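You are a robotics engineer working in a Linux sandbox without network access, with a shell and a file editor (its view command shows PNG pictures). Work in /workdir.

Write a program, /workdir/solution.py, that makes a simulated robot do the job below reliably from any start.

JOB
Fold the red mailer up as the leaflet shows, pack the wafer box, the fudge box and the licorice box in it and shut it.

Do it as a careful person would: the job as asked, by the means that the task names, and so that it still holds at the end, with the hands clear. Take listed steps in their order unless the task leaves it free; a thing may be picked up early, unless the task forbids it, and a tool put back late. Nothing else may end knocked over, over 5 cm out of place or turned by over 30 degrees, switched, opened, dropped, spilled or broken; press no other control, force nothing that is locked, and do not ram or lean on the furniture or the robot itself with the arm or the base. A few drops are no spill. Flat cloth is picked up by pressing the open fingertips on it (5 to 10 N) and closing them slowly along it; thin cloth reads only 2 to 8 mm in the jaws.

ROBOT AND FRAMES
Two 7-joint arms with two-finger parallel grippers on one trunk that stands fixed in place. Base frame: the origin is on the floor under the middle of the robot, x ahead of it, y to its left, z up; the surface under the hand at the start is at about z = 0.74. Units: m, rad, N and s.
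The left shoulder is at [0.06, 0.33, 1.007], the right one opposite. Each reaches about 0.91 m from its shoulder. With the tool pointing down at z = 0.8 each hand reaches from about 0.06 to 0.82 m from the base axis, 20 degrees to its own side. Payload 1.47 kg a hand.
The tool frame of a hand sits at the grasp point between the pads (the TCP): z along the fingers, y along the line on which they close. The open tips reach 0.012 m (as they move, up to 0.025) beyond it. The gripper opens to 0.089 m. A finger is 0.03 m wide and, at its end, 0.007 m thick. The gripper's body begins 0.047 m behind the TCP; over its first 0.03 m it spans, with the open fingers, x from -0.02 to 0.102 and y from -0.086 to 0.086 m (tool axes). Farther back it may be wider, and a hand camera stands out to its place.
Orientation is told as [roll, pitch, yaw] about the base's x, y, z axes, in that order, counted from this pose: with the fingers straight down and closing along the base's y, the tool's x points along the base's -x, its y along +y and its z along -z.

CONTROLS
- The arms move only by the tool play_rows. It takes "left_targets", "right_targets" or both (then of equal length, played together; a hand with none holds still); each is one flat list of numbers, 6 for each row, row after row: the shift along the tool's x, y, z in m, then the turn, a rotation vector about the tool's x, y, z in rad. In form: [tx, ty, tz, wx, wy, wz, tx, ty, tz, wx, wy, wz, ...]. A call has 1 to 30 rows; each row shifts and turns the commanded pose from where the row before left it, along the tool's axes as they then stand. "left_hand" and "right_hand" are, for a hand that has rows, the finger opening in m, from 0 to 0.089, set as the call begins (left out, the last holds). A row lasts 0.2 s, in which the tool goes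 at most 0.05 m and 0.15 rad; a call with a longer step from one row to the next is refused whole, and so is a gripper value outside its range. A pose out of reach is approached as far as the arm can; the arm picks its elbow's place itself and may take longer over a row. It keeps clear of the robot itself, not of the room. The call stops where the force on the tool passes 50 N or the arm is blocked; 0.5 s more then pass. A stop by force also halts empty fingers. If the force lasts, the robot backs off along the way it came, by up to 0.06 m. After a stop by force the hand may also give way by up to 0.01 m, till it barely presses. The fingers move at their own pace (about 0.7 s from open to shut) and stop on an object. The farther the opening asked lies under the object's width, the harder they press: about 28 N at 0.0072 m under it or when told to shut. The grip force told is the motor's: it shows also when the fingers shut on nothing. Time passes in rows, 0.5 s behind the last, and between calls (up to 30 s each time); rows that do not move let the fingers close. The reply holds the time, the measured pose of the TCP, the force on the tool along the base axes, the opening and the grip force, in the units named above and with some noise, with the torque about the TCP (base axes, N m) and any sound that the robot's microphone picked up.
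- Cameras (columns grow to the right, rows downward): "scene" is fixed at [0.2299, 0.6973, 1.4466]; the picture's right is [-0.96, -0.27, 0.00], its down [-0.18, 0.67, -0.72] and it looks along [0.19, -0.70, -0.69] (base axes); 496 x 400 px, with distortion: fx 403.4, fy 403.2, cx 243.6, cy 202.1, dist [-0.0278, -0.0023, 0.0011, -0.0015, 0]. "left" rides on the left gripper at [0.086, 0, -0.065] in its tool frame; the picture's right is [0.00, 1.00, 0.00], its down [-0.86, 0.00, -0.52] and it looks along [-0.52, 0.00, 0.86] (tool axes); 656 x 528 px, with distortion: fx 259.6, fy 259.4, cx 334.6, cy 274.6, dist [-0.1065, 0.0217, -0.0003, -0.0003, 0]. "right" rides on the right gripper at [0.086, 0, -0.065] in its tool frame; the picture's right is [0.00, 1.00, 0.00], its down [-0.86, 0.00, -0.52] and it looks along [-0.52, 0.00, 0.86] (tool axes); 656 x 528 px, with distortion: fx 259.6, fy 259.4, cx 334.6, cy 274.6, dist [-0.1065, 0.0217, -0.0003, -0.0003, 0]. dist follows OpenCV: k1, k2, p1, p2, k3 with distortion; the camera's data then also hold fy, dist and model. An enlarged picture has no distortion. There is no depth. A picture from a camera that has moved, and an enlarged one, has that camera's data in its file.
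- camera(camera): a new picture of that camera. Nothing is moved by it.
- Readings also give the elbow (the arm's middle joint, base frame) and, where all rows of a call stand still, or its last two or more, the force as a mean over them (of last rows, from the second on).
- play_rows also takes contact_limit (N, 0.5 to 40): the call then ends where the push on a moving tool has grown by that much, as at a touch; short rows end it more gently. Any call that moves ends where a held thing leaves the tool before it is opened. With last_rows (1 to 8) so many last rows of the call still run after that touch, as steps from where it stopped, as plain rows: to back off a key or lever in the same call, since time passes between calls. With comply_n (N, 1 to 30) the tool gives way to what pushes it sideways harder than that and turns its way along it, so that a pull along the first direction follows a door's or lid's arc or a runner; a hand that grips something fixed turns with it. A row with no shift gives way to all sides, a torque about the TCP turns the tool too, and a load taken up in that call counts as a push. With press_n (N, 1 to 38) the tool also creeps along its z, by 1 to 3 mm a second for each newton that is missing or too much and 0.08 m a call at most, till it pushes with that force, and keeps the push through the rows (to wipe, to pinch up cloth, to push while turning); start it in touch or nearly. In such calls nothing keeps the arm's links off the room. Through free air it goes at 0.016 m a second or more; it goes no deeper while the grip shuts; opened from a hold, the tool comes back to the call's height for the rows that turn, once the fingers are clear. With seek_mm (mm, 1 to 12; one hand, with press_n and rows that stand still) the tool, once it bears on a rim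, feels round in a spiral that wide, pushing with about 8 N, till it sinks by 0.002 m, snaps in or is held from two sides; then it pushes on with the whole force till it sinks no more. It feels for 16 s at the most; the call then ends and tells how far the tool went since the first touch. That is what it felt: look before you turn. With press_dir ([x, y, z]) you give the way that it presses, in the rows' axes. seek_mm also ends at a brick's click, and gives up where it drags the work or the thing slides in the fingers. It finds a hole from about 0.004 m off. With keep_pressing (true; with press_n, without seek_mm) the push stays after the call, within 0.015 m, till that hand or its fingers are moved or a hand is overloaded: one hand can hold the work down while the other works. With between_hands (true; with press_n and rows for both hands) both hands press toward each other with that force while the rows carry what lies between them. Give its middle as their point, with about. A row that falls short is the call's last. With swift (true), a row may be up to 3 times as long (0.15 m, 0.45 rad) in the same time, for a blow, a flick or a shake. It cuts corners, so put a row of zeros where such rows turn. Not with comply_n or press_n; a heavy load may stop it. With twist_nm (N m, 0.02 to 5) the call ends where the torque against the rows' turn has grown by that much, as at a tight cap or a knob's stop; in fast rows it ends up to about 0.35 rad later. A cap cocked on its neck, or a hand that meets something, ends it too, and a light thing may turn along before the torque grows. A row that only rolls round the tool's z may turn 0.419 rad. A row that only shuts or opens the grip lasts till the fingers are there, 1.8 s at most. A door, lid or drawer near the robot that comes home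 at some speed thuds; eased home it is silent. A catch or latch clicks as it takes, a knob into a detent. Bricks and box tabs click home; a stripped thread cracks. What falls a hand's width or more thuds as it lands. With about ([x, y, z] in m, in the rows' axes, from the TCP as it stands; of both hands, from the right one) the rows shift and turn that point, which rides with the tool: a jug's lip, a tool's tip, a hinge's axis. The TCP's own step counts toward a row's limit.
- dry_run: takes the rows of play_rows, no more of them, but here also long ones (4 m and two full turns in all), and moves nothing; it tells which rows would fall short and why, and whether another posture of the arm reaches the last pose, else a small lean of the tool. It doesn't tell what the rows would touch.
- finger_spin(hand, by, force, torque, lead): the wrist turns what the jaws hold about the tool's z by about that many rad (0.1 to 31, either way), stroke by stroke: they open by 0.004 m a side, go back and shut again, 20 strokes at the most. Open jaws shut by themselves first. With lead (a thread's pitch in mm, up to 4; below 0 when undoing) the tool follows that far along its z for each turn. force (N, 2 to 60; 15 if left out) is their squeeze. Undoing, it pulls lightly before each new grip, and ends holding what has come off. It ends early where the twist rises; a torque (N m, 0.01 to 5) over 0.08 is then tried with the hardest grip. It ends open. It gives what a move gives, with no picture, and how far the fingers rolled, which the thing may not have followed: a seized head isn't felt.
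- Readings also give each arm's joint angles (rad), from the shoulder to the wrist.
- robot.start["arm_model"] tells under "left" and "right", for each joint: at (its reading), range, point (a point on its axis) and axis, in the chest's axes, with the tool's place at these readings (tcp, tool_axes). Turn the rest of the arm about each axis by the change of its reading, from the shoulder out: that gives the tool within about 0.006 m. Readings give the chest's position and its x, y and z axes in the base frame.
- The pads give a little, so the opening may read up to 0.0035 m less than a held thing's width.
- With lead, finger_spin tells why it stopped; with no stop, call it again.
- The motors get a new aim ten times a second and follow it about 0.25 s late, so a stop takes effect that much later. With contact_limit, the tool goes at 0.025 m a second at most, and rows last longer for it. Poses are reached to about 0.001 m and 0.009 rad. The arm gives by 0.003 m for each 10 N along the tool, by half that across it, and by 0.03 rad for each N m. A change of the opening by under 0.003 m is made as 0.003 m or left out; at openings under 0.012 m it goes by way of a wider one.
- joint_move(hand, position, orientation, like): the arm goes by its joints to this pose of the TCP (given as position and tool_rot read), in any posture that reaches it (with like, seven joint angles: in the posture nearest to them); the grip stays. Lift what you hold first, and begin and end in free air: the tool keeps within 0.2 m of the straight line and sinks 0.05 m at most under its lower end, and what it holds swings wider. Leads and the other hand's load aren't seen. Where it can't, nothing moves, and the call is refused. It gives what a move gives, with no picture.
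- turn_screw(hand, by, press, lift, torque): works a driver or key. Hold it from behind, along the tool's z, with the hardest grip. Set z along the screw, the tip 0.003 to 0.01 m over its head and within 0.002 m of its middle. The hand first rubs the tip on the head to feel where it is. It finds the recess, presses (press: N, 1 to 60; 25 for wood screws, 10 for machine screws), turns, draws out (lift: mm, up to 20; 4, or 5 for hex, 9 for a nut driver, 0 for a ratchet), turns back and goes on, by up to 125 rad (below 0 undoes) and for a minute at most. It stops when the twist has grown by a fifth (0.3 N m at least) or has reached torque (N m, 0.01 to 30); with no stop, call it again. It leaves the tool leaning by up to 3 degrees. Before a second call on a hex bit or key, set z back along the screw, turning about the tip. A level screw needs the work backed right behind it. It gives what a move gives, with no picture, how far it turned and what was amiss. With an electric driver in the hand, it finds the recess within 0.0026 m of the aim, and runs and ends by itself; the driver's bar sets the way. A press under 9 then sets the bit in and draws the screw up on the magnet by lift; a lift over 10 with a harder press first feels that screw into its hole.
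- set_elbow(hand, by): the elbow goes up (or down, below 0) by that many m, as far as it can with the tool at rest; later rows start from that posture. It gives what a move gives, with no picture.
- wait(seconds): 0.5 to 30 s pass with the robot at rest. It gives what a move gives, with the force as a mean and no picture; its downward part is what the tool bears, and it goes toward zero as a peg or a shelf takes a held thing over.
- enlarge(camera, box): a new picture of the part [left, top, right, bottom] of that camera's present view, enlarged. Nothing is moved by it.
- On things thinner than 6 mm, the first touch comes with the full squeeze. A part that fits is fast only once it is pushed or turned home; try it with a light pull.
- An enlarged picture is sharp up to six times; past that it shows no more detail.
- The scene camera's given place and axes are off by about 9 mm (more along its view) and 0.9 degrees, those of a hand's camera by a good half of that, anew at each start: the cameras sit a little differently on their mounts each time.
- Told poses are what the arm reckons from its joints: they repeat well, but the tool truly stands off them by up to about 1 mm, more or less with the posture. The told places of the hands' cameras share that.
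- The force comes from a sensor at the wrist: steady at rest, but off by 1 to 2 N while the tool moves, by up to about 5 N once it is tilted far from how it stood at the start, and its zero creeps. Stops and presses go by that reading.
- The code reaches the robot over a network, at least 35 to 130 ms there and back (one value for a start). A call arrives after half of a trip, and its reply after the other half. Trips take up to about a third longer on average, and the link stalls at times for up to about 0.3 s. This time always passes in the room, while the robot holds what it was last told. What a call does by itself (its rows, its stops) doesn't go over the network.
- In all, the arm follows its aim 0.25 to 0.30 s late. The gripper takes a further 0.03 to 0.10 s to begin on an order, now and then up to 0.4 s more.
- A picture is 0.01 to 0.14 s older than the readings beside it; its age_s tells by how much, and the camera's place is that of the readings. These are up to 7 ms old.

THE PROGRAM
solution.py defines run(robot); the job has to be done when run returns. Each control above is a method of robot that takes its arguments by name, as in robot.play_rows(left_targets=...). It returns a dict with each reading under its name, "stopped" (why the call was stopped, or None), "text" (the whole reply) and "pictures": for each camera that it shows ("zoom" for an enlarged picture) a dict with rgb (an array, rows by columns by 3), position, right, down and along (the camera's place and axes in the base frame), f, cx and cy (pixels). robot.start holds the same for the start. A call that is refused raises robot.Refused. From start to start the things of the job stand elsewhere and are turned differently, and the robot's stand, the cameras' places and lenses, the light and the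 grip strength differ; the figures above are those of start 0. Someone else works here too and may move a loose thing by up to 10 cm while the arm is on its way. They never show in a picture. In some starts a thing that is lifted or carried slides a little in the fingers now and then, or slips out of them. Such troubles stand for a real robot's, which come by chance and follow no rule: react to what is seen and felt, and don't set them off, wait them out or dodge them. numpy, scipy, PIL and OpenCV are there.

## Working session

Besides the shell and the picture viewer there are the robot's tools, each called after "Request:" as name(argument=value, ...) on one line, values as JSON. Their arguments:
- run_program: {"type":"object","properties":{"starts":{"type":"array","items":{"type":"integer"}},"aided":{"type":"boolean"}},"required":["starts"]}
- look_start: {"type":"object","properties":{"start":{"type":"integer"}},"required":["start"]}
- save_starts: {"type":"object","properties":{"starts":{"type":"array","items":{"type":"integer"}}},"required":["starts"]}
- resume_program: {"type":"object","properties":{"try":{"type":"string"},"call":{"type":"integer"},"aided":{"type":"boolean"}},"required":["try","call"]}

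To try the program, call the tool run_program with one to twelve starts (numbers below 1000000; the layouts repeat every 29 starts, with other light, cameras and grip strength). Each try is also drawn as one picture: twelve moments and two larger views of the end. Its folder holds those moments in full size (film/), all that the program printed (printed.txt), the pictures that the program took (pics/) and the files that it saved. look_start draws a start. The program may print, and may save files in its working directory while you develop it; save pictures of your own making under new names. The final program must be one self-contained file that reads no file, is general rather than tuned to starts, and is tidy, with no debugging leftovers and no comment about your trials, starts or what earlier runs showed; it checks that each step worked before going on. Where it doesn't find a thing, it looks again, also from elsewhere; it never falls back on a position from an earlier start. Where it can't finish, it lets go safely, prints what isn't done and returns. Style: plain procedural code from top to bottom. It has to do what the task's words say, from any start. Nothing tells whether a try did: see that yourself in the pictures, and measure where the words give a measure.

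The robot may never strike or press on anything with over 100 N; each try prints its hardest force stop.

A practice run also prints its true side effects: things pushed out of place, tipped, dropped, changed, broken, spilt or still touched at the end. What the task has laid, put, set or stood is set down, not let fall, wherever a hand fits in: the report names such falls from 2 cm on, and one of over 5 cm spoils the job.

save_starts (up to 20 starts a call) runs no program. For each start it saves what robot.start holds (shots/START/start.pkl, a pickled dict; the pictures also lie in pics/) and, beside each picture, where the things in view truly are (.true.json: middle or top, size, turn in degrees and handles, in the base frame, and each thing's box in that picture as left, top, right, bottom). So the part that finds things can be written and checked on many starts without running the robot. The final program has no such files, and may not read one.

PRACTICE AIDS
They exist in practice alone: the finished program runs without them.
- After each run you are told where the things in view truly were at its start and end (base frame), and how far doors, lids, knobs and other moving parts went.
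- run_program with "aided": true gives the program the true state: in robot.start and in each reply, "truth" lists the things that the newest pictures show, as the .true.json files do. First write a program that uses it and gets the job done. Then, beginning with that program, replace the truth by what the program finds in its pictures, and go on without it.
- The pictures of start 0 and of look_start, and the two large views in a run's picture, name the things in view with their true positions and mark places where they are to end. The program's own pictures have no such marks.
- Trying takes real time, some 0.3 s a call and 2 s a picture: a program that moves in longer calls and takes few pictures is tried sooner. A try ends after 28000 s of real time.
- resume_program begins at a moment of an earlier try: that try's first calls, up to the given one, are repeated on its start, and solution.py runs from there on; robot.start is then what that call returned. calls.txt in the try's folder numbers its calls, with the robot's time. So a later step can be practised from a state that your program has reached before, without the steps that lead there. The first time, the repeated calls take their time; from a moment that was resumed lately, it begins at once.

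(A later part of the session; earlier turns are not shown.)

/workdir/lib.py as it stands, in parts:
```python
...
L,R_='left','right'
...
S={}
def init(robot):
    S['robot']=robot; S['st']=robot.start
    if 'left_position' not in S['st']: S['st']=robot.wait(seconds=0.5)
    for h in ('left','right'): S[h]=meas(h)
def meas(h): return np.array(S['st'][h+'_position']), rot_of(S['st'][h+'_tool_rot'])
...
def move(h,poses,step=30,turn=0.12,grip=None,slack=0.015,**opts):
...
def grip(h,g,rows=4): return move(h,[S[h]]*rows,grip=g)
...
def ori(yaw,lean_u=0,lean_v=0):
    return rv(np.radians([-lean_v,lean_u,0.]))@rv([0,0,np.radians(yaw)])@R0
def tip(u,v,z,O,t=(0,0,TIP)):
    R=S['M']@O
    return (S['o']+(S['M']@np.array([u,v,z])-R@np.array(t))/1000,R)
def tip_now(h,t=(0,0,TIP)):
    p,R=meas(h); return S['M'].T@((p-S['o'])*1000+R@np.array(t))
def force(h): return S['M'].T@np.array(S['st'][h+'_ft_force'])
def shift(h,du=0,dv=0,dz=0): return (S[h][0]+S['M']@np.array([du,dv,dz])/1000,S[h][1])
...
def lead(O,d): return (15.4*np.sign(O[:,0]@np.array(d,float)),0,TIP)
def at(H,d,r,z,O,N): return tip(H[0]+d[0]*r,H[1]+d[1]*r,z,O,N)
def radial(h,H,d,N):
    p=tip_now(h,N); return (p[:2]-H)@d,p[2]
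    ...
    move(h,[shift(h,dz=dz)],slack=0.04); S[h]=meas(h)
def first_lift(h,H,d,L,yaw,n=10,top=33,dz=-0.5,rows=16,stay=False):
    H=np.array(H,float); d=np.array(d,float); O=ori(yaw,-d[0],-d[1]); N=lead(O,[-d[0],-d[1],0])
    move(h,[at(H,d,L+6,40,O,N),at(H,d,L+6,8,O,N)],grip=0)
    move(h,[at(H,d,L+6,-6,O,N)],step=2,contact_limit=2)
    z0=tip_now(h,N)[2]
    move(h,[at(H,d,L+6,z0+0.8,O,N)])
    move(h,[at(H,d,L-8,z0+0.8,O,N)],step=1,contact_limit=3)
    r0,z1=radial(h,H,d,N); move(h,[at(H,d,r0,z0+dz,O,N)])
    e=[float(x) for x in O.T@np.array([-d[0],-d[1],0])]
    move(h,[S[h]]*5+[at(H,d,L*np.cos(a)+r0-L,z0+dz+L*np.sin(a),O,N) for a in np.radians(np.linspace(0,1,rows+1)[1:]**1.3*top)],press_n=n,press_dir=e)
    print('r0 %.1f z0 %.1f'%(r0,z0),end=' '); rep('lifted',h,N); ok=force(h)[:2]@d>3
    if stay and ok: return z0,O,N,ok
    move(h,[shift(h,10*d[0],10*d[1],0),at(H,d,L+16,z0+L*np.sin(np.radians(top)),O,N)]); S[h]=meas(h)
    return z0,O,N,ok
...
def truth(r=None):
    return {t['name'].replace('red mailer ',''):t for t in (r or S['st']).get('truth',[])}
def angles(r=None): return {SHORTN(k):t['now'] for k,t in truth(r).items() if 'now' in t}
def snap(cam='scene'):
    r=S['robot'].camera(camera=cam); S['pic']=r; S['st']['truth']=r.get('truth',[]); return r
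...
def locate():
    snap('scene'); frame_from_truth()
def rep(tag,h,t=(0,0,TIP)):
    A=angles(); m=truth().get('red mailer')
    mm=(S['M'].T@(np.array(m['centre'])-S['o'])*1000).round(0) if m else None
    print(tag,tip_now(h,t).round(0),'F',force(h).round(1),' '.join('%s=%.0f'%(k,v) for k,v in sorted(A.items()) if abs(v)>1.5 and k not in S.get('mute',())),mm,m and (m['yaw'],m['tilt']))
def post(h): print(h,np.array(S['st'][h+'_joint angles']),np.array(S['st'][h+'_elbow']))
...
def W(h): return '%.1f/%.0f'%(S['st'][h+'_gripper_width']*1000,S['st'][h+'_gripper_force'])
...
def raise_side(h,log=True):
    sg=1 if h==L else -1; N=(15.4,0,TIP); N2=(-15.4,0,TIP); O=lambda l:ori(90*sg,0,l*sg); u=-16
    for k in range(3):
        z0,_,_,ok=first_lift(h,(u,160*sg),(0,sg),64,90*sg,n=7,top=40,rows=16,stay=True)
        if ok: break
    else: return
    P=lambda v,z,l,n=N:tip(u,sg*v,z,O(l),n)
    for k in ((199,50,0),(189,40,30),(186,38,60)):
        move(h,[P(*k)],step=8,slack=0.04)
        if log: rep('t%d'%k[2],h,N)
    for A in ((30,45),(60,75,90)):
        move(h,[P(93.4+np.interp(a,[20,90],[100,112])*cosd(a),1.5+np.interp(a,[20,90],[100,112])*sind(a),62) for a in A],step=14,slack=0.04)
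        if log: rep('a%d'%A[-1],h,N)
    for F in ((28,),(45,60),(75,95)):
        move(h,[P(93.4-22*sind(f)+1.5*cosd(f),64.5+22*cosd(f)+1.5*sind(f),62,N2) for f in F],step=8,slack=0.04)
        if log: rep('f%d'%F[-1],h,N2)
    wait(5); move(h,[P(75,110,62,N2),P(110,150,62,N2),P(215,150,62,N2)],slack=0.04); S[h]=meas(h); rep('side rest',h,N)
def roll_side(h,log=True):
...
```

```bash
cd /workdir && sed -n 162,175p runs/062_start4/calls.txt | tr '\n' ';'; cat > e1.py <<'E'
def run(robot):
    init(robot); locate(); S['mute']=('Lbe','Lfe','Louter'); h=R_; snap(h)
    print(force(L),S['st']['left_wrist_torque'],[(k,t['centre'],t.get('now')) for k,t in truth().items() if 'right' in k and 'wall' in k])
    H=np.array((-16,-160.)); d=np.array((0,-1.)); Ln=64; O=ori(-90,0,1); N=lead(O,[0,1,0])
    move(h,[at(H,d,Ln+6,40,O,N),at(H,d,Ln+6,8,O,N)],grip=0)
    move(h,[at(H,d,Ln+6,-6,O,N)],step=2,contact_limit=2); z0=tip_now(h,N)[2]
    move(h,[at(H,d,Ln+6,z0+0.8,O,N)])
    move(h,[at(H,d,Ln-8,z0+0.8,O,N)],step=1,contact_limit=3); print(tip_now(h,N),force(h))
    r0,z1=radial(h,H,d,N); move(h,[at(H,d,r0,z0-.5,O,N)]); print(tip_now(h,N),force(h))
    e=[float(x) for x in O.T@np.array([0,1,0])]
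    move(h,[S[h]]*5,press_n=7,press_dir=e); print(tip_now(h,N),force(h),force(L))
    for dz in (1,1,1,2,2,3,4):
        move(h,[shift(h,dz=dz/2),shift(h,dz=dz)],press_n=7,press_dir=e); print(tip_now(h,N),force(h),{k:v for k,v in angles().items() if k in('Rinner','Rtop','Router')})
E
cat lib.py e1.py > solution.py
```

```text
162 352.0 s play_rows;163 352.1 s camera;164 354.6 s play_rows;165 356.4 s play_rows;166 358.9 s joint_move;167 359.1 s camera;168 360.6 s play_rows;169 362.6 s play_rows;170 363.4 s play_rows;171 365.4 s play_rows;172 366.3 s play_rows;173 371.2 s play_rows;174 372.4 s play_rows;175 373.8 s play_rows;
```

Request:
resume_program(try="062_start4", call=166, aided=true)

```text
start 4: the program ran to its end; ended at 376 s after 15 calls; force stops 0; side effects: treat box left side is still touched; treat box left inner is still touched; picture: runs/063_start4/film.png
truly, at the start (base frame, m): red mailer middle [0.41, 0.077, 0.741], turned -91.0 degrees; wafer box middle [0.384, -0.244, 0.758], turned 83.0 degrees; red mailer inside top [0.414, 0.077, 0.743], turned -91.0 degrees; fudge box middle [0.469, -0.247, 0.759], turned 88.0 degrees; licorice box middle [0.554, -0.25, 0.758], turned 93.0 degrees; red mailer back wall middle [0.493, 0.075, 0.741], turned to -0.0 degrees (shut 90.0, open 0.0); treat board middle [0.469, -0.247, 0.744], turned 88.0 degrees; red mailer left back ear middle [0.495, 0.187, 0.741], turned to 0.0 degrees (shut 90.0, open 0.0); red mailer left outer wall middle [0.413, 0.202, 0.741], turned to -0.0 degrees (shut 90.0, open 0.0); red mailer lid middle [0.575, 0.073, 0.741], turned to -0.0 degrees (shut 90.0, open 0.0); red mailer front wall middle [0.328, 0.079, 0.741], turned to 0.0 degrees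 (shut 90.0, open 0.0); red mailer right back ear middle [0.489, -0.038, 0.741], turned to 0.0 degrees (shut 90.0, open 0.0); red mailer right outer wall middle [0.407, -0.048, 0.741], turned to -0.0 degrees (shut 90.0, open 0.0); red mailer left wall top middle [0.414, 0.237, 0.741], turned to -0.0 degrees (shut 90.0, open 0.0); red mailer left lid wing middle [0.577, 0.178, 0.741], turned to 0.0 degrees (shut 90.0, open 0.0); red mailer left front ear middle [0.331, 0.191, 0.741], turned to -0.0 degrees (shut 90.0, open 0.0)
truly, at the end (base frame, m): red mailer middle [0.429, 0.133, 0.742], turned -93.0 degrees; wafer box middle [0.384, -0.244, 0.758], turned 83.0 degrees; red mailer inside top [0.433, 0.132, 0.743], turned -93.0 degrees; fudge box middle [0.469, -0.247, 0.759], turned 88.0 degrees; licorice box middle [0.554, -0.25, 0.758], turned 93.0 degrees; red mailer left inner wall middle [0.434, 0.219, 0.775], turned to 97.8 degrees (shut 90.0, open 0.0); red mailer left outer wall middle [0.435, 0.226, 0.773], turned to 89.7 degrees (shut 90.0, open 0.0); red mailer left wall top middle [0.434, 0.223, 0.805], turned to 82.5 degrees (shut 90.0, open 0.0); red mailer left back ear middle [0.464, 0.221, 0.772], turned to 89.5 degrees (shut 90.0, open 0.0); red mailer right inner wall middle [0.418, -0.061, 0.743], turned to 1.0 degrees (shut 90.0, open 0.0); red mailer right wall top middle [0.42, -0.027, 0.742], turned to 0.9 degrees (shut 90.0, open 0.0); red mailer left lid wing middle [0.491, 0.234, 0.854], turned to -1.4 degrees (shut 90.0, open 0.0); red mailer front wall middle [0.378, 0.136, 0.773], turned to 90.3 degrees (shut 90.0, open 0.0); red mailer back wall middle [0.481, 0.13, 0.773], turned to 88.5 degrees (shut 90.0, open 0.0); red mailer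 right outer wall middle [0.422, 0.008, 0.742], turned to 0.1 degrees (shut 90.0, open 0.0); red mailer lid middle [0.484, 0.129, 0.854], turned to -0.7 degrees (shut 90.0, open 0.0)
truly, parts that move: red mailer back wall turns from 90 (shut) to 0 (open) degrees: -0 at the start, -0 to 88.5 on the way, 88.5 at the end; red mailer left back ear turns from 90 (shut) to 0 (open) degrees: 0 at the start, 0 to 89.8 on the way, 89.5 at the end; red mailer left outer wall turns from 90 (shut) to 0 (open) degrees: -0 at the start, -0 to 90.3 on the way, 89.7 at the end; red mailer lid turns from 90 (shut) to 0 (open) degrees: -0 at the start, -0.8 to -0 on the way, -0.7 at the end; red mailer front wall turns from 90 (shut) to 0 (open) degrees: 0 at the start, 0 to 90.3 on the way, 90.3 at the end; red mailer right back ear turns from 90 (shut) to 0 (open) degrees: 0 at the start, 0 to 95.7 on the way, 95.7 at the end; red mailer right outer wall turns from 90 (shut) to 0 (open) degrees: -0 at the start, -0 to 0.3 on the way, 0.1 at the end; red mailer left wall top turns from 90 (shut) to 0 (open) degrees: -0 at the start, -0 to 82.6 on the way, 82.5 at the end
frame 0.430 0.132 -3.1
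[-0.33  0.58  4.3 ] [0.03, -0.06, 0.0] [('right inner wall', [0.419, -0.062, 0.742], 0.1), ('right wall top', [0.421, -0.028, 0.742], -0.0)]
[ -16.42 -225.88    0.63] [ 0.04 -0.7   0.2 ]
[ -15.49 -225.88    0.56] [-0.17 -0.61  0.1 ]
[ -15.41 -222.89    0.48] [ 0.32 -5.99  1.3 ] [-0.27  4.99  0.9 ]
[ -15.57 -222.75    0.65] [-0.4  -5.53  0.2 ] {'Rinner': 0.0, 'Rtop': 0.0, 'Router': 0.1}
[ -15.4  -222.19    1.62] [-0.27 -6.12  0.2 ] {'Rinner': 0.1, 'Rtop': 0.2, 'Router': 0.3}
[ -15.21 -221.98    2.32] [-0.02 -7.01  0.1 ] {'Rinner': 0.5, 'Rtop': 0.5, 'Router': 0.3}
[ -15.32 -221.83    4.55] [-0.47 -6.03  0.4 ] {'Rinner': 1.5, 'Rtop': 1.5, 'Router': 0.3}
[ -15.42 -221.74    6.55] [-0.09 -5.81  0.2 ] {'Rinner': 2.2, 'Rtop': 2.3, 'Router': 0.3}
[ -15.63 -217.42   11.13] [0.1  0.01 0.  ] {'Rinner': 1.0, 'Rtop': 0.9, 'Router': 0.1}
[ -15.83 -211.78   14.46] [-0.21  0.09  0.  ] {'Rinner': 1.0, 'Rtop': 0.9, 'Router': 0.1}
```

```bash
cd /workdir && cat > e1.py <<'E'
def trial(h,u,Ln,lean,n,dz=-0.5,top=12,rows=6,pre=5):
    H=np.array((u,-160.)); d=np.array((0,-1.)); O=ori(-90,0,lean); N=lead(O,[0,1,0])
    move(h,[at(H,d,Ln+7,18,O,N),at(H,d,Ln+7,4,O,N)],grip=0)
    move(h,[at(H,d,Ln+7,-6,O,N)],step=2,contact_limit=2); z0=tip_now(h,N)[2]
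    move(h,[at(H,d,Ln+7,z0+0.8,O,N)])
    move(h,[at(H,d,Ln-10,z0+0.8,O,N)],step=1,contact_limit=3)
    r0,z1=radial(h,H,d,N); move(h,[at(H,d,r0,z0+dz,O,N)]); f0=force(h); z2=tip_now(h,N)[2]
    e=[float(x) for x in O.T@np.array([0,1,0])]
    move(h,[S[h]]*pre+[at(H,d,Ln*np.cos(a)+r0-Ln,z0+dz+Ln*np.sin(a),O,N) for a in np.radians(np.linspace(0,1,rows+1)[1:]**1.3*top)],press_n=n,press_dir=e)
    A=angles(); a=np.radians(np.cumsum([A.get(k,0) for k in('Router','Rtop','Rinner')])); lift=np.sin(a)@[63,6.8,61]
    p=tip_now(h,N); print('u%d lean%d n%d dz%.1f: z0 %.2f z2 %.2f Fz0 %.1f r0 %.1f -> r %.1f z %.1f F %.1f %.1f slip %.1f'%(u,lean,n,dz,z0,z2,f0[2],r0,-p[1]-160,p[2],force(h)[1],force(h)[2],p[2]-lift))
    move(h,[shift(h,dv=-12),at(H,d,Ln+10,18,O,N)],slack=.04); S[h]=meas(h)
def run(robot):
    init(robot); locate(); h=R_; snap(h)
    move(h,[tip(-16,-235,30,ori(-90,0,1))]); snap(h)
    for a in ((-16,64,1,7),(-16,64,3,7),(-16,64,6,7),(-16,64,3,4),(-16,64,3,11),(0,67,1,7),(0,67,3,7),(-16,64,3,7,-2),(-16,64,0,7),(-16,64,1,4)):
        trial(h,*a)
E
cat lib.py e1.py > solution.py
```

```text
(no output)
```

Request:
resume_program(try="062_start4", call=166, aided=true)

```text
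start 4: the program ran to its end; ended at 478 s after 74 calls; force stops 0; side effects: treat box left side is still touched; treat box left inner is still touched; picture: runs/064_start4/film.png
truly, at the start (base frame, m): red mailer middle [0.41, 0.077, 0.741], turned -91.0 degrees; wafer box middle [0.384, -0.244, 0.758], turned 83.0 degrees; red mailer inside top [0.414, 0.077, 0.743], turned -91.0 degrees; fudge box middle [0.469, -0.247, 0.759], turned 88.0 degrees; licorice box middle [0.554, -0.25, 0.758], turned 93.0 degrees; red mailer back wall middle [0.493, 0.075, 0.741], turned to -0.0 degrees (shut 90.0, open 0.0); treat board middle [0.469, -0.247, 0.744], turned 88.0 degrees; red mailer left back ear middle [0.495, 0.187, 0.741], turned to 0.0 degrees (shut 90.0, open 0.0); red mailer left outer wall middle [0.413, 0.202, 0.741], turned to -0.0 degrees (shut 90.0, open 0.0); red mailer lid middle [0.575, 0.073, 0.741], turned to -0.0 degrees (shut 90.0, open 0.0); red mailer front wall middle [0.328, 0.079, 0.741], turned to 0.0 degrees (shut 90.0, open 0.0); red mailer right back ear middle [0.489, -0.038, 0.741], turned to 0.0 degrees (shut 90.0, open 0.0); red mailer right outer wall middle [0.407, -0.048, 0.741], turned to -0.0 degrees (shut 90.0, open 0.0); red mailer left wall top middle [0.414, 0.237, 0.741], turned to -0.0 degrees (shut 90.0, open 0.0); red mailer left lid wing middle [0.577, 0.178, 0.741], turned to 0.0 degrees (shut 90.0, open 0.0); red mailer left front ear middle [0.331, 0.191, 0.741], turned to -0.0 degrees (shut 90.0, open 0.0)
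truly, at the end (base frame, m): red mailer middle [0.429, 0.141, 0.742], turned -93.0 degrees; wafer box middle [0.384, -0.244, 0.758], turned 83.0 degrees; red mailer inside top [0.433, 0.141, 0.743], turned -93.0 degrees; fudge box middle [0.469, -0.247, 0.759], turned 88.0 degrees; licorice box middle [0.554, -0.25, 0.758], turned 93.0 degrees; red mailer left inner wall middle [0.434, 0.228, 0.775], turned to 97.4 degrees (shut 90.0, open 0.0); red mailer left outer wall middle [0.435, 0.234, 0.773], turned to 89.7 degrees (shut 90.0, open 0.0); red mailer left wall top middle [0.434, 0.231, 0.805], turned to 83.0 degrees (shut 90.0, open 0.0); red mailer left back ear middle [0.464, 0.229, 0.772], turned to 89.5 degrees (shut 90.0, open 0.0); red mailer right inner wall middle [0.418, -0.052, 0.743], turned to 1.1 degrees (shut 90.0, open 0.0); red mailer left lid wing middle [0.49, 0.243, 0.854], turned to -1.3 degrees (shut 90.0, open 0.0); red mailer front wall middle [0.378, 0.144, 0.773], turned to 90.2 degrees (shut 90.0, open 0.0); red mailer right wall top middle [0.42, -0.019, 0.742], turned to 0.9 degrees (shut 90.0, open 0.0); red mailer back wall middle [0.481, 0.138, 0.773], turned to 88.7 degrees (shut 90.0, open 0.0); red mailer lid middle [0.484, 0.138, 0.854], turned to -0.7 degrees (shut 90.0, open 0.0); red mailer right outer wall middle [0.422, 0.016, 0.742], turned to 0.1 degrees (shut 90.0, open 0.0)
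truly, parts that move: red mailer back wall turns from 90 (shut) to 0 (open) degrees: -0 at the start, -0 to 88.7 on the way, 88.7 at the end; red mailer left back ear turns from 90 (shut) to 0 (open) degrees: 0 at the start, 0 to 90 on the way, 89.5 at the end; red mailer left outer wall turns from 90 (shut) to 0 (open) degrees: -0 at the start, -0 to 90.4 on the way, 89.7 at the end; red mailer lid turns from 90 (shut) to 0 (open) degrees: -0 at the start, -0.8 to -0 on the way, -0.7 at the end; red mailer front wall turns from 90 (shut) to 0 (open) degrees: 0 at the start, 0 to 90.3 on the way, 90.2 at the end; red mailer right back ear turns from 90 (shut) to 0 (open) degrees: 0 at the start, 0 to 95.7 on the way, 95.7 at the end; red mailer right outer wall turns from 90 (shut) to 0 (open) degrees: -0 at the start, -0 to 3.6 on the way, 0.1 at the end; red mailer left wall top turns from 90 (shut) to 0 (open) degrees: -0 at the start, -0 to 83 on the way, 83 at the end
frame 0.430 0.132 -3.1
u-16 lean1 n7 dz-0.5: z0 0.41 z2 0.36 Fz0 0.1 r0 65.7 -> r 61.3 z 12.2 F -5.5 0.5 slip 0.7
u-16 lean3 n7 dz-0.5: z0 0.37 z2 0.98 Fz0 0.1 r0 64.7 -> r 60.1 z 12.6 F -6.1 0.6 slip -1.3
u-16 lean6 n7 dz-0.5: z0 0.49 z2 1.70 Fz0 0.2 r0 64.1 -> r 59.5 z 13.0 F -6.2 0.9 slip -0.7
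u-16 lean3 n4 dz-0.5: z0 0.40 z2 0.50 Fz0 1.2 r0 62.8 -> r 60.5 z 13.0 F -3.3 0.5 slip -0.4
u-16 lean3 n11 dz-0.5: z0 0.30 z2 0.70 Fz0 0.4 r0 61.7 -> r 55.0 z 12.1 F -9.5 1.8 slip -0.5
u0 lean1 n7 dz-0.5: z0 0.15 z2 0.35 Fz0 0.1 r0 62.7 -> r 57.4 z 13.7 F -5.9 0.7 slip -1.0
u0 lean3 n7 dz-0.5: z0 0.55 z2 0.35 Fz0 1.9 r0 60.5 -> r 57.3 z 11.7 F -6.2 0.3 slip -0.5
u-16 lean3 n7 dz-2.0: z0 0.60 z2 0.38 Fz0 3.0 r0 59.5 -> r 55.5 z 11.0 F -5.9 0.5 slip -1.6
u-16 lean0 n7 dz-0.5: z0 0.42 z2 0.55 Fz0 0.1 r0 57.8 -> r 53.7 z 12.6 F -6.3 0.4 slip -1.1
u-16 lean1 n4 dz-0.5: z0 0.51 z2 0.31 Fz0 0.2 r0 57.1 -> r 54.7 z 13.0 F -3.2 0.1 slip -1.0
```

```bash
cd /workdir
python3 - <<'E'
s=open('lib.py').read()
s=s.replace("n=10,top=33,dz=-0.5,rows=16,stay=False):","n=10,top=33,dz=-2,rows=16,stay=False):")
s=s.replace("O=ori(yaw,-d[0],-d[1]); N=lead","O=ori(yaw,-2*d[0],-2*d[1]); N=lead")
s=s.replace("r0,z1=radial(h,H,d,N); move(h,[at(H,d,r0,z0+dz,O,N)])","r0,z1=radial(h,H,d,N); move(h,[at(H,d,r0+1,z0+0.8,O,N),at(H,d,r0+0.5,z0+dz,O,N)])")
s=s.replace("[at(H,d,L*np.cos(a)+r0-L,z0+dz+L*np.sin(a),O,N) for a in","[at(H,d,L*np.cos(a)+r0+0.5-L,z0+dz+L*np.sin(a),O,N) for a in")
open('lib.py','w').write(s)
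E
cat > e1.py <<'E'
def run(robot):
    init(robot); locate(); S['mute']=('Lbe','Lfe','Louter','Linner','Ltop'); h=R_; snap(h)
    raise_side(h); post(h); roll_side(h); post(h)
    grip(h,30); rep('open',h); move(h,[shift(h,du=-40,dz=90)]); snap(h); rep('away',h)
E
cat lib.py e1.py > solution.py
```

```text
(no output)
```

Request:
resume_program(try="062_start4", call=166, aided=true)

```text
start 4: the program ran to its end; ended at 417 s after 34 calls; force stops 0; side effects: treat box left side is still touched; treat box left inner is still touched; picture: runs/065_start4/film.png
truly, at the start (base frame, m): red mailer middle [0.41, 0.077, 0.741], turned -91.0 degrees; wafer box middle [0.384, -0.244, 0.758], turned 83.0 degrees; red mailer inside top [0.414, 0.077, 0.743], turned -91.0 degrees; fudge box middle [0.469, -0.247, 0.759], turned 88.0 degrees; licorice box middle [0.554, -0.25, 0.758], turned 93.0 degrees; red mailer back wall middle [0.493, 0.075, 0.741], turned to -0.0 degrees (shut 90.0, open 0.0); treat board middle [0.469, -0.247, 0.744], turned 88.0 degrees; red mailer left back ear middle [0.495, 0.187, 0.741], turned to 0.0 degrees (shut 90.0, open 0.0); red mailer left outer wall middle [0.413, 0.202, 0.741], turned to -0.0 degrees (shut 90.0, open 0.0); red mailer lid middle [0.575, 0.073, 0.741], turned to -0.0 degrees (shut 90.0, open 0.0); red mailer front wall middle [0.328, 0.079, 0.741], turned to 0.0 degrees (shut 90.0, open 0.0); red mailer right back ear middle [0.489, -0.038, 0.741], turned to 0.0 degrees (shut 90.0, open 0.0); red mailer right outer wall middle [0.407, -0.048, 0.741], turned to -0.0 degrees (shut 90.0, open 0.0); red mailer left wall top middle [0.414, 0.237, 0.741], turned to -0.0 degrees (shut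 90.0, open 0.0); red mailer left lid wing middle [0.577, 0.178, 0.741], turned to 0.0 degrees (shut 90.0, open 0.0); red mailer left front ear middle [0.331, 0.191, 0.741], turned to -0.0 degrees (shut 90.0, open 0.0)
truly, at the end (base frame, m): red mailer middle [0.429, 0.133, 0.742], turned -93.0 degrees; wafer box middle [0.384, -0.244, 0.758], turned 83.0 degrees; red mailer inside top [0.433, 0.132, 0.743], turned -93.0 degrees; fudge box middle [0.469, -0.247, 0.759], turned 88.0 degrees; licorice box middle [0.554, -0.25, 0.758], turned 93.0 degrees; red mailer left inner wall middle [0.434, 0.219, 0.775], turned to 98.0 degrees (shut 90.0, open 0.0); red mailer left outer wall middle [0.435, 0.226, 0.773], turned to 89.7 degrees (shut 90.0, open 0.0); red mailer left wall top middle [0.434, 0.223, 0.805], turned to 82.4 degrees (shut 90.0, open 0.0); red mailer left front ear middle [0.406, 0.224, 0.772], turned to 89.5 degrees (shut 90.0, open 0.0); red mailer left back ear middle [0.464, 0.221, 0.772], turned to 89.5 degrees (shut 90.0, open 0.0); red mailer left lid wing middle [0.49, 0.234, 0.854], turned to -1.3 degrees (shut 90.0, open 0.0); red mailer right lid wing middle [0.477, 0.024, 0.854], turned to -1.3 degrees (shut 90.0, open 0.0); red mailer front wall middle [0.378, 0.136, 0.773], turned to 90.2 degrees (shut 90.0, open 0.0); red mailer right front ear middle [0.395, 0.044, 0.772], turned to 89.2 degrees (shut 90.0, open 0.0); red mailer back wall middle [0.481, 0.129, 0.773], turned to 88.6 degrees (shut 90.0, open 0.0); red mailer right back ear middle [0.453, 0.041, 0.772], turned to 89.2 degrees (shut 90.0, open 0.0)
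truly, parts that move: red mailer back wall turns from 90 (shut) to 0 (open) degrees: -0 at the start, -0 to 88.6 on the way, 88.6 at the end; red mailer left back ear turns from 90 (shut) to 0 (open) degrees: 0 at the start, 0 to 90 on the way, 89.5 at the end; red mailer left outer wall turns from 90 (shut) to 0 (open) degrees: -0 at the start, -0 to 90.4 on the way, 89.7 at the end; red mailer lid turns from 90 (shut) to 0 (open) degrees: -0 at the start, -0.8 to 0.2 on the way, 0.2 at the end; red mailer front wall turns from 90 (shut) to 0 (open) degrees: 0 at the start, 0 to 90.3 on the way, 90.2 at the end; red mailer right back ear turns from 90 (shut) to 0 (open) degrees: 0 at the start, 0 to 95.7 on the way, 89.2 at the end; red mailer right outer wall turns from 90 (shut) to 0 (open) degrees: -0 at the start, -0.5 to 1.4 on the way, -0.1 at the end; red mailer left wall top turns from 90 (shut) to 0 (open) degrees: -0 at the start, -0 to 82.6 on the way, 82.4 at the end
] F [0. 0. 0.] Rinner=2 Rtop=3 back=88 front=90 [-1. -0.  2.] (-93.0, 0)
t30 [ -16. -185.   40.] F [ 1.4 -0.2 -1.2] Rfe=95 Rinner=2 Rtop=3 back=88 front=90 [-1.  1.  2.] (-93.0, 0)
t60 [ -16. -183.   39.] F [ 2.2 -0.3 -1.7] Rfe=95 Rinner=2 Rtop=3 back=88 front=90 [-1.  1.  2.] (-93.0, 0)
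a45 [ -17. -164.   76.] F [ 2.6 -0.4 -1.9] Rfe=95 Rinner=2 Rtop=3 back=88 front=90 [-1.  1.  2.] (-93.0, 0)
a90 [-17. -90. 115.] F [ 2.5 -0.3 -1.7] Rbe=96 Rfe=95 back=88 front=90 [-1.  1.  2.] (-93.0, 0)
f28 [-18. -81.  86.] F [ 2.5 -0.8 -1.9] Rbe=96 Rfe=95 back=88 front=90 [-1.  1.  2.] (-93.0, 0)
f60 [-17. -71.  78.] F [ 2.5 -0.5 -2. ] Rbe=96 Rfe=95 back=88 front=90 [-1.  1.  2.] (-93.0, 0)
f95 [-17. -68.  65.] F [ 2.7 -0.7 -1.9] Rbe=96 Rfe=95 back=88 front=90 [-1.  1.  2.] (-93.0, 0)
side rest [ -17. -198.  178.] F [ 2.6 -0.3 -1.8] Rinner=2 back=88 front=90 tuck=16 [-1.  1.  2.] (-93.0, 0)
right [ 0.56 -0.14 -0.38  2.62  1.39  1.02 -2.39] [ 0.08 -0.34  1.3 ]
right [ 0.95 -0.21 -0.23  2.54 -0.73  0.57  1.35] [ 0.06 -0.35  1.3 ]
g54 54.0/0 [  4. -93.  90.] F [-0.   0.1 -1.2] Rbe=96 Rfe=95 back=88 front=90 [-1.  1.  2.] (-93.0, 0)
g54 54.0/0 [  6. -77.  58.] F [-0.2 -6.   2.9] Rbe=96 Rfe=95 Rtop=3 front=90 [1. 3. 4.] (-92.0, 2)
g44 43.7/0 [  7. -77.  40.] F [ 0.2 -6.   2.8] Rbe=96 Rfe=95 Rtop=3 front=90 [1. 3. 4.] (-92.0, 2)
g30 29.6/0 [  5. -82.  29.] F [ 0.1 -2.7  0.5] Rbe=96 Rfe=95 Rtop=3 front=90 [-0.  2.  3.] (-93.0, 1)
g22 21.5/0 [  5. -84.  29.] F [-0.1 -1.9 -0.8] Rbe=96 Rfe=95 Rtop=3 front=90 [-0.  1.  3.] (-93.0, 1)
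g14 13.7/0 [  5. -89.  30.] F [-0.1  0.1 -1.2] Rbe=96 Rfe=95 Rtop=3 front=90 [-1. -0.  2.] (-93.0, 0)
g8 7.8/0 [  5. -90.  32.] F [-0.2  0.1 -1.2] Rbe=92 Rfe=92 Rtop=3 front=90 [-1. -0.  2.] (-93.0, 0)
g3 3.3/0 [  5. -90.  31.] F [-0.2  0.2 -1.2] Rbe=89 Rfe=89 Rtop=3 front=90 [-1.  1.  2.] (-93.0, 0)
z28 3.3/0 [  5. -90.  29.] F [-0.2  0.1 -1. ] Rbe=89 Rfe=89 Rtop=3 front=90 [-1.  1.  2.] (-93.0, 0)
z26 3.3/0 [  5. -90.  27.] F [-0.2 -0.2 -1.2] Rbe=89 Rfe=89 Rtop=3 front=90 [-1.  1.  2.] (-93.0, 0)
z24 3.3/0 [  5. -90.  24.] F [-0.   0.2 -1.2] Rbe=89 Rfe=89 Rtop=3 front=90 [-1.  1.  2.] (-93.0, 0)
z22 3.3/0 [  5. -90.  23.] F [ 0.  0. -1.] Rbe=89 Rfe=89 Rtop=3 front=90 [-1.  1.  2.] (-93.0, 0)
right [ 1.06  0.37 -0.2   2.24 -0.9   0.39  1.75] [ 0.14 -0.2   1.26]
open [  5. -90.  23.] F [-0.3  0.1 -1.2] Rbe=89 Rfe=89 Rtop=3 front=90 [-1.  1.  2.] (-93.0, 0)
away [-35. -91. 113.] F [-0.   0.1 -1.3] Rbe=89 Rfe=89 back=89 front=90 [-1.  1.  2.] (-93.0, 0)
```

```bash
cd /workdir && head -5 runs/065_start4/printed.txt | cut -c1-200; sed -n 166,182p runs/065_start4/calls.txt | tr '\n' ';'
```

```text
frame 0.430 0.132 -3.1
r0 65.6 z0 0.3 lifted [ -16. -211.   40.] F [ 0.1 -5.   1.4] Rinner=15 Rtop=18 back=88 front=90 [-1.  4.  2.] (-93.0, 0)
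t0 [ -17. -196.   51.] F [0. 0. 0.] Rinner=2 Rtop=3 back=88 front=90 [-1. -0.  2.] (-93.0, 0)
t30 [ -16. -185.   40.] F [ 1.4 -0.2 -1.2] Rfe=95 Rinner=2 Rtop=3 back=88 front=90 [-1.  1.  2.] (-93.0, 0)
t60 [ -16. -183.   39.] F [ 2.2 -0.3 -1.7] Rfe=95 Rinner=2 Rtop=3 back=88 front=90 [-1.  1.  2.] (-93.0, 0)
166 358.9 s joint_move;167 359.1 s camera;168 359.2 s camera;169 360.7 s play_rows;170 362.6 s play_rows;171 363.4 s play_rows;172 365.4 s play_rows;173 366.5 s play_rows;174 371.4 s play_rows;175 372.4 s play_rows;176 374.1 s play_rows;177 375.9 s play_rows;178 377.4 s play_rows;179 379.6 s play_rows;180 381.1 s play_rows;181 382.1 s play_rows;182 383.2 s play_rows;
```

```bash
cd /workdir && python3 - <<'E'
s=open('lib.py').read()
s=s.replace("n=7,top=40,rows=16,stay=True)","n=7,top=57,rows=22,stay=True)")
s=s.replace("for k in ((199,50,0),(189,40,30),(186,38,60)):","for k in ((189,46,0),(184,40,30),(182,40,60)):")
s=s.replace("ok=force(h)[:2]@d>3","ok=force(h)[:2]@d>1.5")
open('lib.py','w').write(s)
E
cat > e1.py <<'E'
def run(robot):
    init(robot); locate(); S['mute']=('Lbe','Lfe','Louter','Linner','Ltop','front','back'); h=R_; snap(h)
    raise_side(h); post(h); roll_side(h); post(h)
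    grip(h,30); rep('open',h); move(h,[shift(h,du=-40,dz=90)]); snap(h); rep('away',h)
E
cat lib.py e1.py > solution.py
```

```text
(no output)
```

Request:
resume_program(try="062_start4", call=166, aided=true)

```text
start 4: the program ran to its end; ended at 418 s after 34 calls; force stops 0; side effects: treat box left side is still touched; treat box left inner is still touched; picture: runs/066_start4/film.png
truly, at the start (base frame, m): red mailer middle [0.41, 0.077, 0.741], turned -91.0 degrees; wafer box middle [0.384, -0.244, 0.758], turned 83.0 degrees; red mailer inside top [0.414, 0.077, 0.743], turned -91.0 degrees; fudge box middle [0.469, -0.247, 0.759], turned 88.0 degrees; licorice box middle [0.554, -0.25, 0.758], turned 93.0 degrees; red mailer back wall middle [0.493, 0.075, 0.741], turned to -0.0 degrees (shut 90.0, open 0.0); treat board middle [0.469, -0.247, 0.744], turned 88.0 degrees; red mailer left back ear middle [0.495, 0.187, 0.741], turned to 0.0 degrees (shut 90.0, open 0.0); red mailer left outer wall middle [0.413, 0.202, 0.741], turned to -0.0 degrees (shut 90.0, open 0.0); red mailer lid middle [0.575, 0.073, 0.741], turned to -0.0 degrees (shut 90.0, open 0.0); red mailer front wall middle [0.328, 0.079, 0.741], turned to 0.0 degrees (shut 90.0, open 0.0); red mailer right back ear middle [0.489, -0.038, 0.741], turned to 0.0 degrees (shut 90.0, open 0.0); red mailer right outer wall middle [0.407, -0.048, 0.741], turned to -0.0 degrees (shut 90.0, open 0.0); red mailer left wall top middle [0.414, 0.237, 0.741], turned to -0.0 degrees (shut 90.0, open 0.0); red mailer left lid wing middle [0.577, 0.178, 0.741], turned to 0.0 degrees (shut 90.0, open 0.0); red mailer left front ear middle [0.331, 0.191, 0.741],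 turned to -0.0 degrees (shut 90.0, open 0.0)
truly, at the end (base frame, m): red mailer middle [0.429, 0.133, 0.742], turned -93.0 degrees; wafer box middle [0.384, -0.244, 0.758], turned 83.0 degrees; red mailer inside top [0.433, 0.132, 0.743], turned -93.0 degrees; fudge box middle [0.469, -0.247, 0.759], turned 88.0 degrees; licorice box middle [0.554, -0.25, 0.758], turned 93.0 degrees; red mailer left inner wall middle [0.434, 0.219, 0.775], turned to 98.2 degrees (shut 90.0, open 0.0); red mailer left outer wall middle [0.435, 0.226, 0.773], turned to 89.7 degrees (shut 90.0, open 0.0); red mailer left wall top middle [0.434, 0.223, 0.805], turned to 82.2 degrees (shut 90.0, open 0.0); red mailer left front ear middle [0.406, 0.224, 0.772], turned to 89.5 degrees (shut 90.0, open 0.0); red mailer left back ear middle [0.464, 0.221, 0.772], turned to 89.5 degrees (shut 90.0, open 0.0); red mailer right inner wall middle [0.423, 0.029, 0.812], turned to 43.6 degrees (shut 90.0, open 0.0); red mailer left lid wing middle [0.489, 0.234, 0.854], turned to -1.3 degrees (shut 90.0, open 0.0); red mailer right wall top middle [0.421, 0.001, 0.794], turned to 56.3 degrees (shut 90.0, open 0.0); red mailer right lid wing middle [0.477, 0.024, 0.854], turned to -1.3 degrees (shut 90.0, open 0.0); red mailer front wall middle [0.378, 0.136, 0.773], turned to 90.2 degrees (shut 90.0, open 0.0); red mailer right front ear middle [0.395, 0.044, 0.771], turned to 88.8 degrees (shut 90.0, open 0.0)
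truly, parts that move: red mailer back wall turns from 90 (shut) to 0 (open) degrees: -0 at the start, -0 to 88.9 on the way, 88.9 at the end; red mailer left back ear turns from 90 (shut) to 0 (open) degrees: 0 at the start, 0 to 90 on the way, 89.5 at the end; red mailer left outer wall turns from 90 (shut) to 0 (open) degrees: -0 at the start, -0 to 90.4 on the way, 89.7 at the end; red mailer lid turns from 90 (shut) to 0 (open) degrees: -0 at the start, -0.8 to -0 on the way, -0.7 at the end; red mailer front wall turns from 90 (shut) to 0 (open) degrees: 0 at the start, 0 to 90.3 on the way, 90.2 at the end; red mailer right back ear turns from 90 (shut) to 0 (open) degrees: 0 at the start, 0 to 95.7 on the way, 89.4 at the end; red mailer right outer wall turns from 90 (shut) to 0 (open) degrees: -0 at the start, -0 to 90.5 on the way, 88.7 at the end; red mailer left wall top turns from 90 (shut) to 0 (open) degrees: -0 at the start, -0 to 82.7 on the way, 82.2 at the end
 1.  2.] (-93.0, 0)
t60 [ -15. -181.   40.] F [ 2.3 -0.9 -1.8] Rfe=95 Rinner=10 Router=9 Rtop=27 [-1.  1.  3.] (-93.0, 1)
a45 [ -16. -166.   76.] F [ 3.1 -1.1 -2.7] Rfe=95 Rinner=10 Router=28 Rtop=28 [-1. -0.  4.] (-93.0, 1)
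a90 [-16. -92. 114.] F [ 2.8 -1.  -1.8] Rbe=96 Rfe=95 Rinner=11 Router=72 Rtop=30 [-1.  1.  2.] (-93.0, 0)
f28 [-16. -83.  85.] F [ 3.3 -1.  -0.9] Rbe=96 Rfe=95 Rinner=9 Router=89 Rtop=27 [-1.  1.  2.] (-93.0, 0)
f60 [-16. -74.  78.] F [ 2.7 -2.1  1.5] Rbe=96 Rfe=95 Rinner=14 Router=90 Rtop=44 [-1.  1.  2.] (-93.0, 0)
f95 [-16. -70.  66.] F [ 2.5 -1.1  1.3] Rbe=96 Rfe=95 Rinner=15 Router=90 Rtop=82 [-1.  1.  2.] (-93.0, 0)
side rest [ -16. -200.  177.] F [ 2.4 -0.6 -2. ] Rinner=7 Rtop=48 [-1.  1.  2.] (-93.0, 0)
right [ 0.52 -0.14 -0.35  2.62  1.39  1.02 -2.39] [ 0.08 -0.34  1.3 ]
right [ 0.94 -0.21 -0.23  2.54 -0.72  0.57  1.34] [ 0.06 -0.34  1.3 ]
g54 53.6/0 [  5. -93.  90.] F [ 0.  -0.6 -0.6] Rbe=96 Rfe=95 Rinner=7 Router=90 Rtop=57 [-1.  1.  2.] (-93.0, 0)
g54 54.0/0 [  8. -77.  60.] F [-0.1 -7.7  5.3] Rbe=96 Rfe=95 Rinner=15 Router=90 Rtop=98 [1. 3. 3.] (-92.0, 1)
g44 44.0/1 [  8. -76.  42.] F [ 0.7 -7.2  6. ] Rbe=95 Rfe=95 Rinner=37 Router=90 Rtop=99 [2. 4. 2.] (-92.0, 1)
g30 30.3/1 [  7. -81.  31.] F [ 1.2 -3.3  3.6] Rbe=94 Rfe=94 Rinner=58 Router=90 Rtop=99 [1. 4. 2.] (-92.0, 0)
g22 24.1/5 [  6. -82.  31.] F [ 0.2 -0.5  2.5] Rbe=92 Rfe=93 Rinner=61 Router=90 Rtop=98 [-0.  1.  2.] (-92.0, 0)
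g14 22.9/20 [  5. -85.  32.] F [0.6 2.7 0.9] Rbe=89 Rfe=89 Rinner=65 Router=89 Rtop=97 [ 0. -1.  3.] (-93.0, 1)
g8 21.8/23 [  5. -86.  33.] F [ 1.1  4.1 -0.2] Rbe=89 Rfe=89 Rinner=69 Router=89 Rtop=94 [ 0. -3.  3.] (-93.0, 1)
g3 21.1/21 [  5. -86.  33.] F [0.3 3.3 0.5] Rbe=89 Rfe=89 Rinner=73 Router=89 Rtop=90 [ 0. -2.  3.] (-93.0, 1)
z28 21.1/21 [  5. -86.  31.] F [0.1 3.  2.4] Rbe=89 Rfe=89 Rinner=74 Router=89 Rtop=90 [ 0. -1.  2.] (-93.0, 0)
z26 20.7/20 [  5. -86.  31.] F [-1.1  2.2  5.8] Rbe=89 Rfe=89 Rinner=76 Router=89 Rtop=89 [ 0. -1.  2.] (-93.0, 0)
z24 20.4/19 [  5. -86.  31.] F [-1.   1.1  8.7] Rbe=89 Rfe=89 Rinner=77 Router=89 Rtop=88 [0. 0. 2.] (-93.0, 0)
z22 20.4/18 [  5. -85.  31.] F [-2.3 -0.8 13.5] Rbe=89 Rfe=89 Rinner=77 Router=89 Rtop=88 [0. 0. 1.] (-93.0, 0)
right [ 1.05  0.35 -0.2   2.24 -0.89  0.38  1.75] [ 0.14 -0.21  1.26]
open [  5. -85.  31.] F [-0.7  0.4 -0.5] Rbe=89 Rfe=89 Rinner=75 Router=89 Rtop=85 [-0.  1.  2.] (-93.0, 0)
away [-36. -91. 112.] F [ 0.2 -0.2 -1.5] Rfe=89 Rinner=44 Rtop=56 [-1.  1.  2.] (-93.0, 0)
```

```bash
cd /workdir
tail -7 runs/059_start4/calls.txt | tr '\n' ';'
cat > e1.py <<'E'
def run(robot):
    init(robot); locate(); S['mute']=('Rbe','Rfe','Lbe','Lfe'); h=L
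    for k in range(7):
        r=move(h,[shift(h,dz=-2)]); rep('z '+W(h),h)
        if 'click' in r['text'] or force(h)[2]>33: break
    print({k:v for k,v in r.items() if k not in('text','truth','pictures') and not k.startswith(('left','right'))})
    snap(h); grip(h,30); rep('open',h); move(h,[shift(h,du=-40,dz=90)],slack=.04); snap(h); rep('away',h)
E
cat lib.py e1.py > solution.py
```

```text
152 346.4 s play_rows;153 347.9 s play_rows;154 350.0 s play_rows;155 350.1 s camera;156 352.7 s play_rows;157 355.6 s play_rows;158 355.7 s camera;
```

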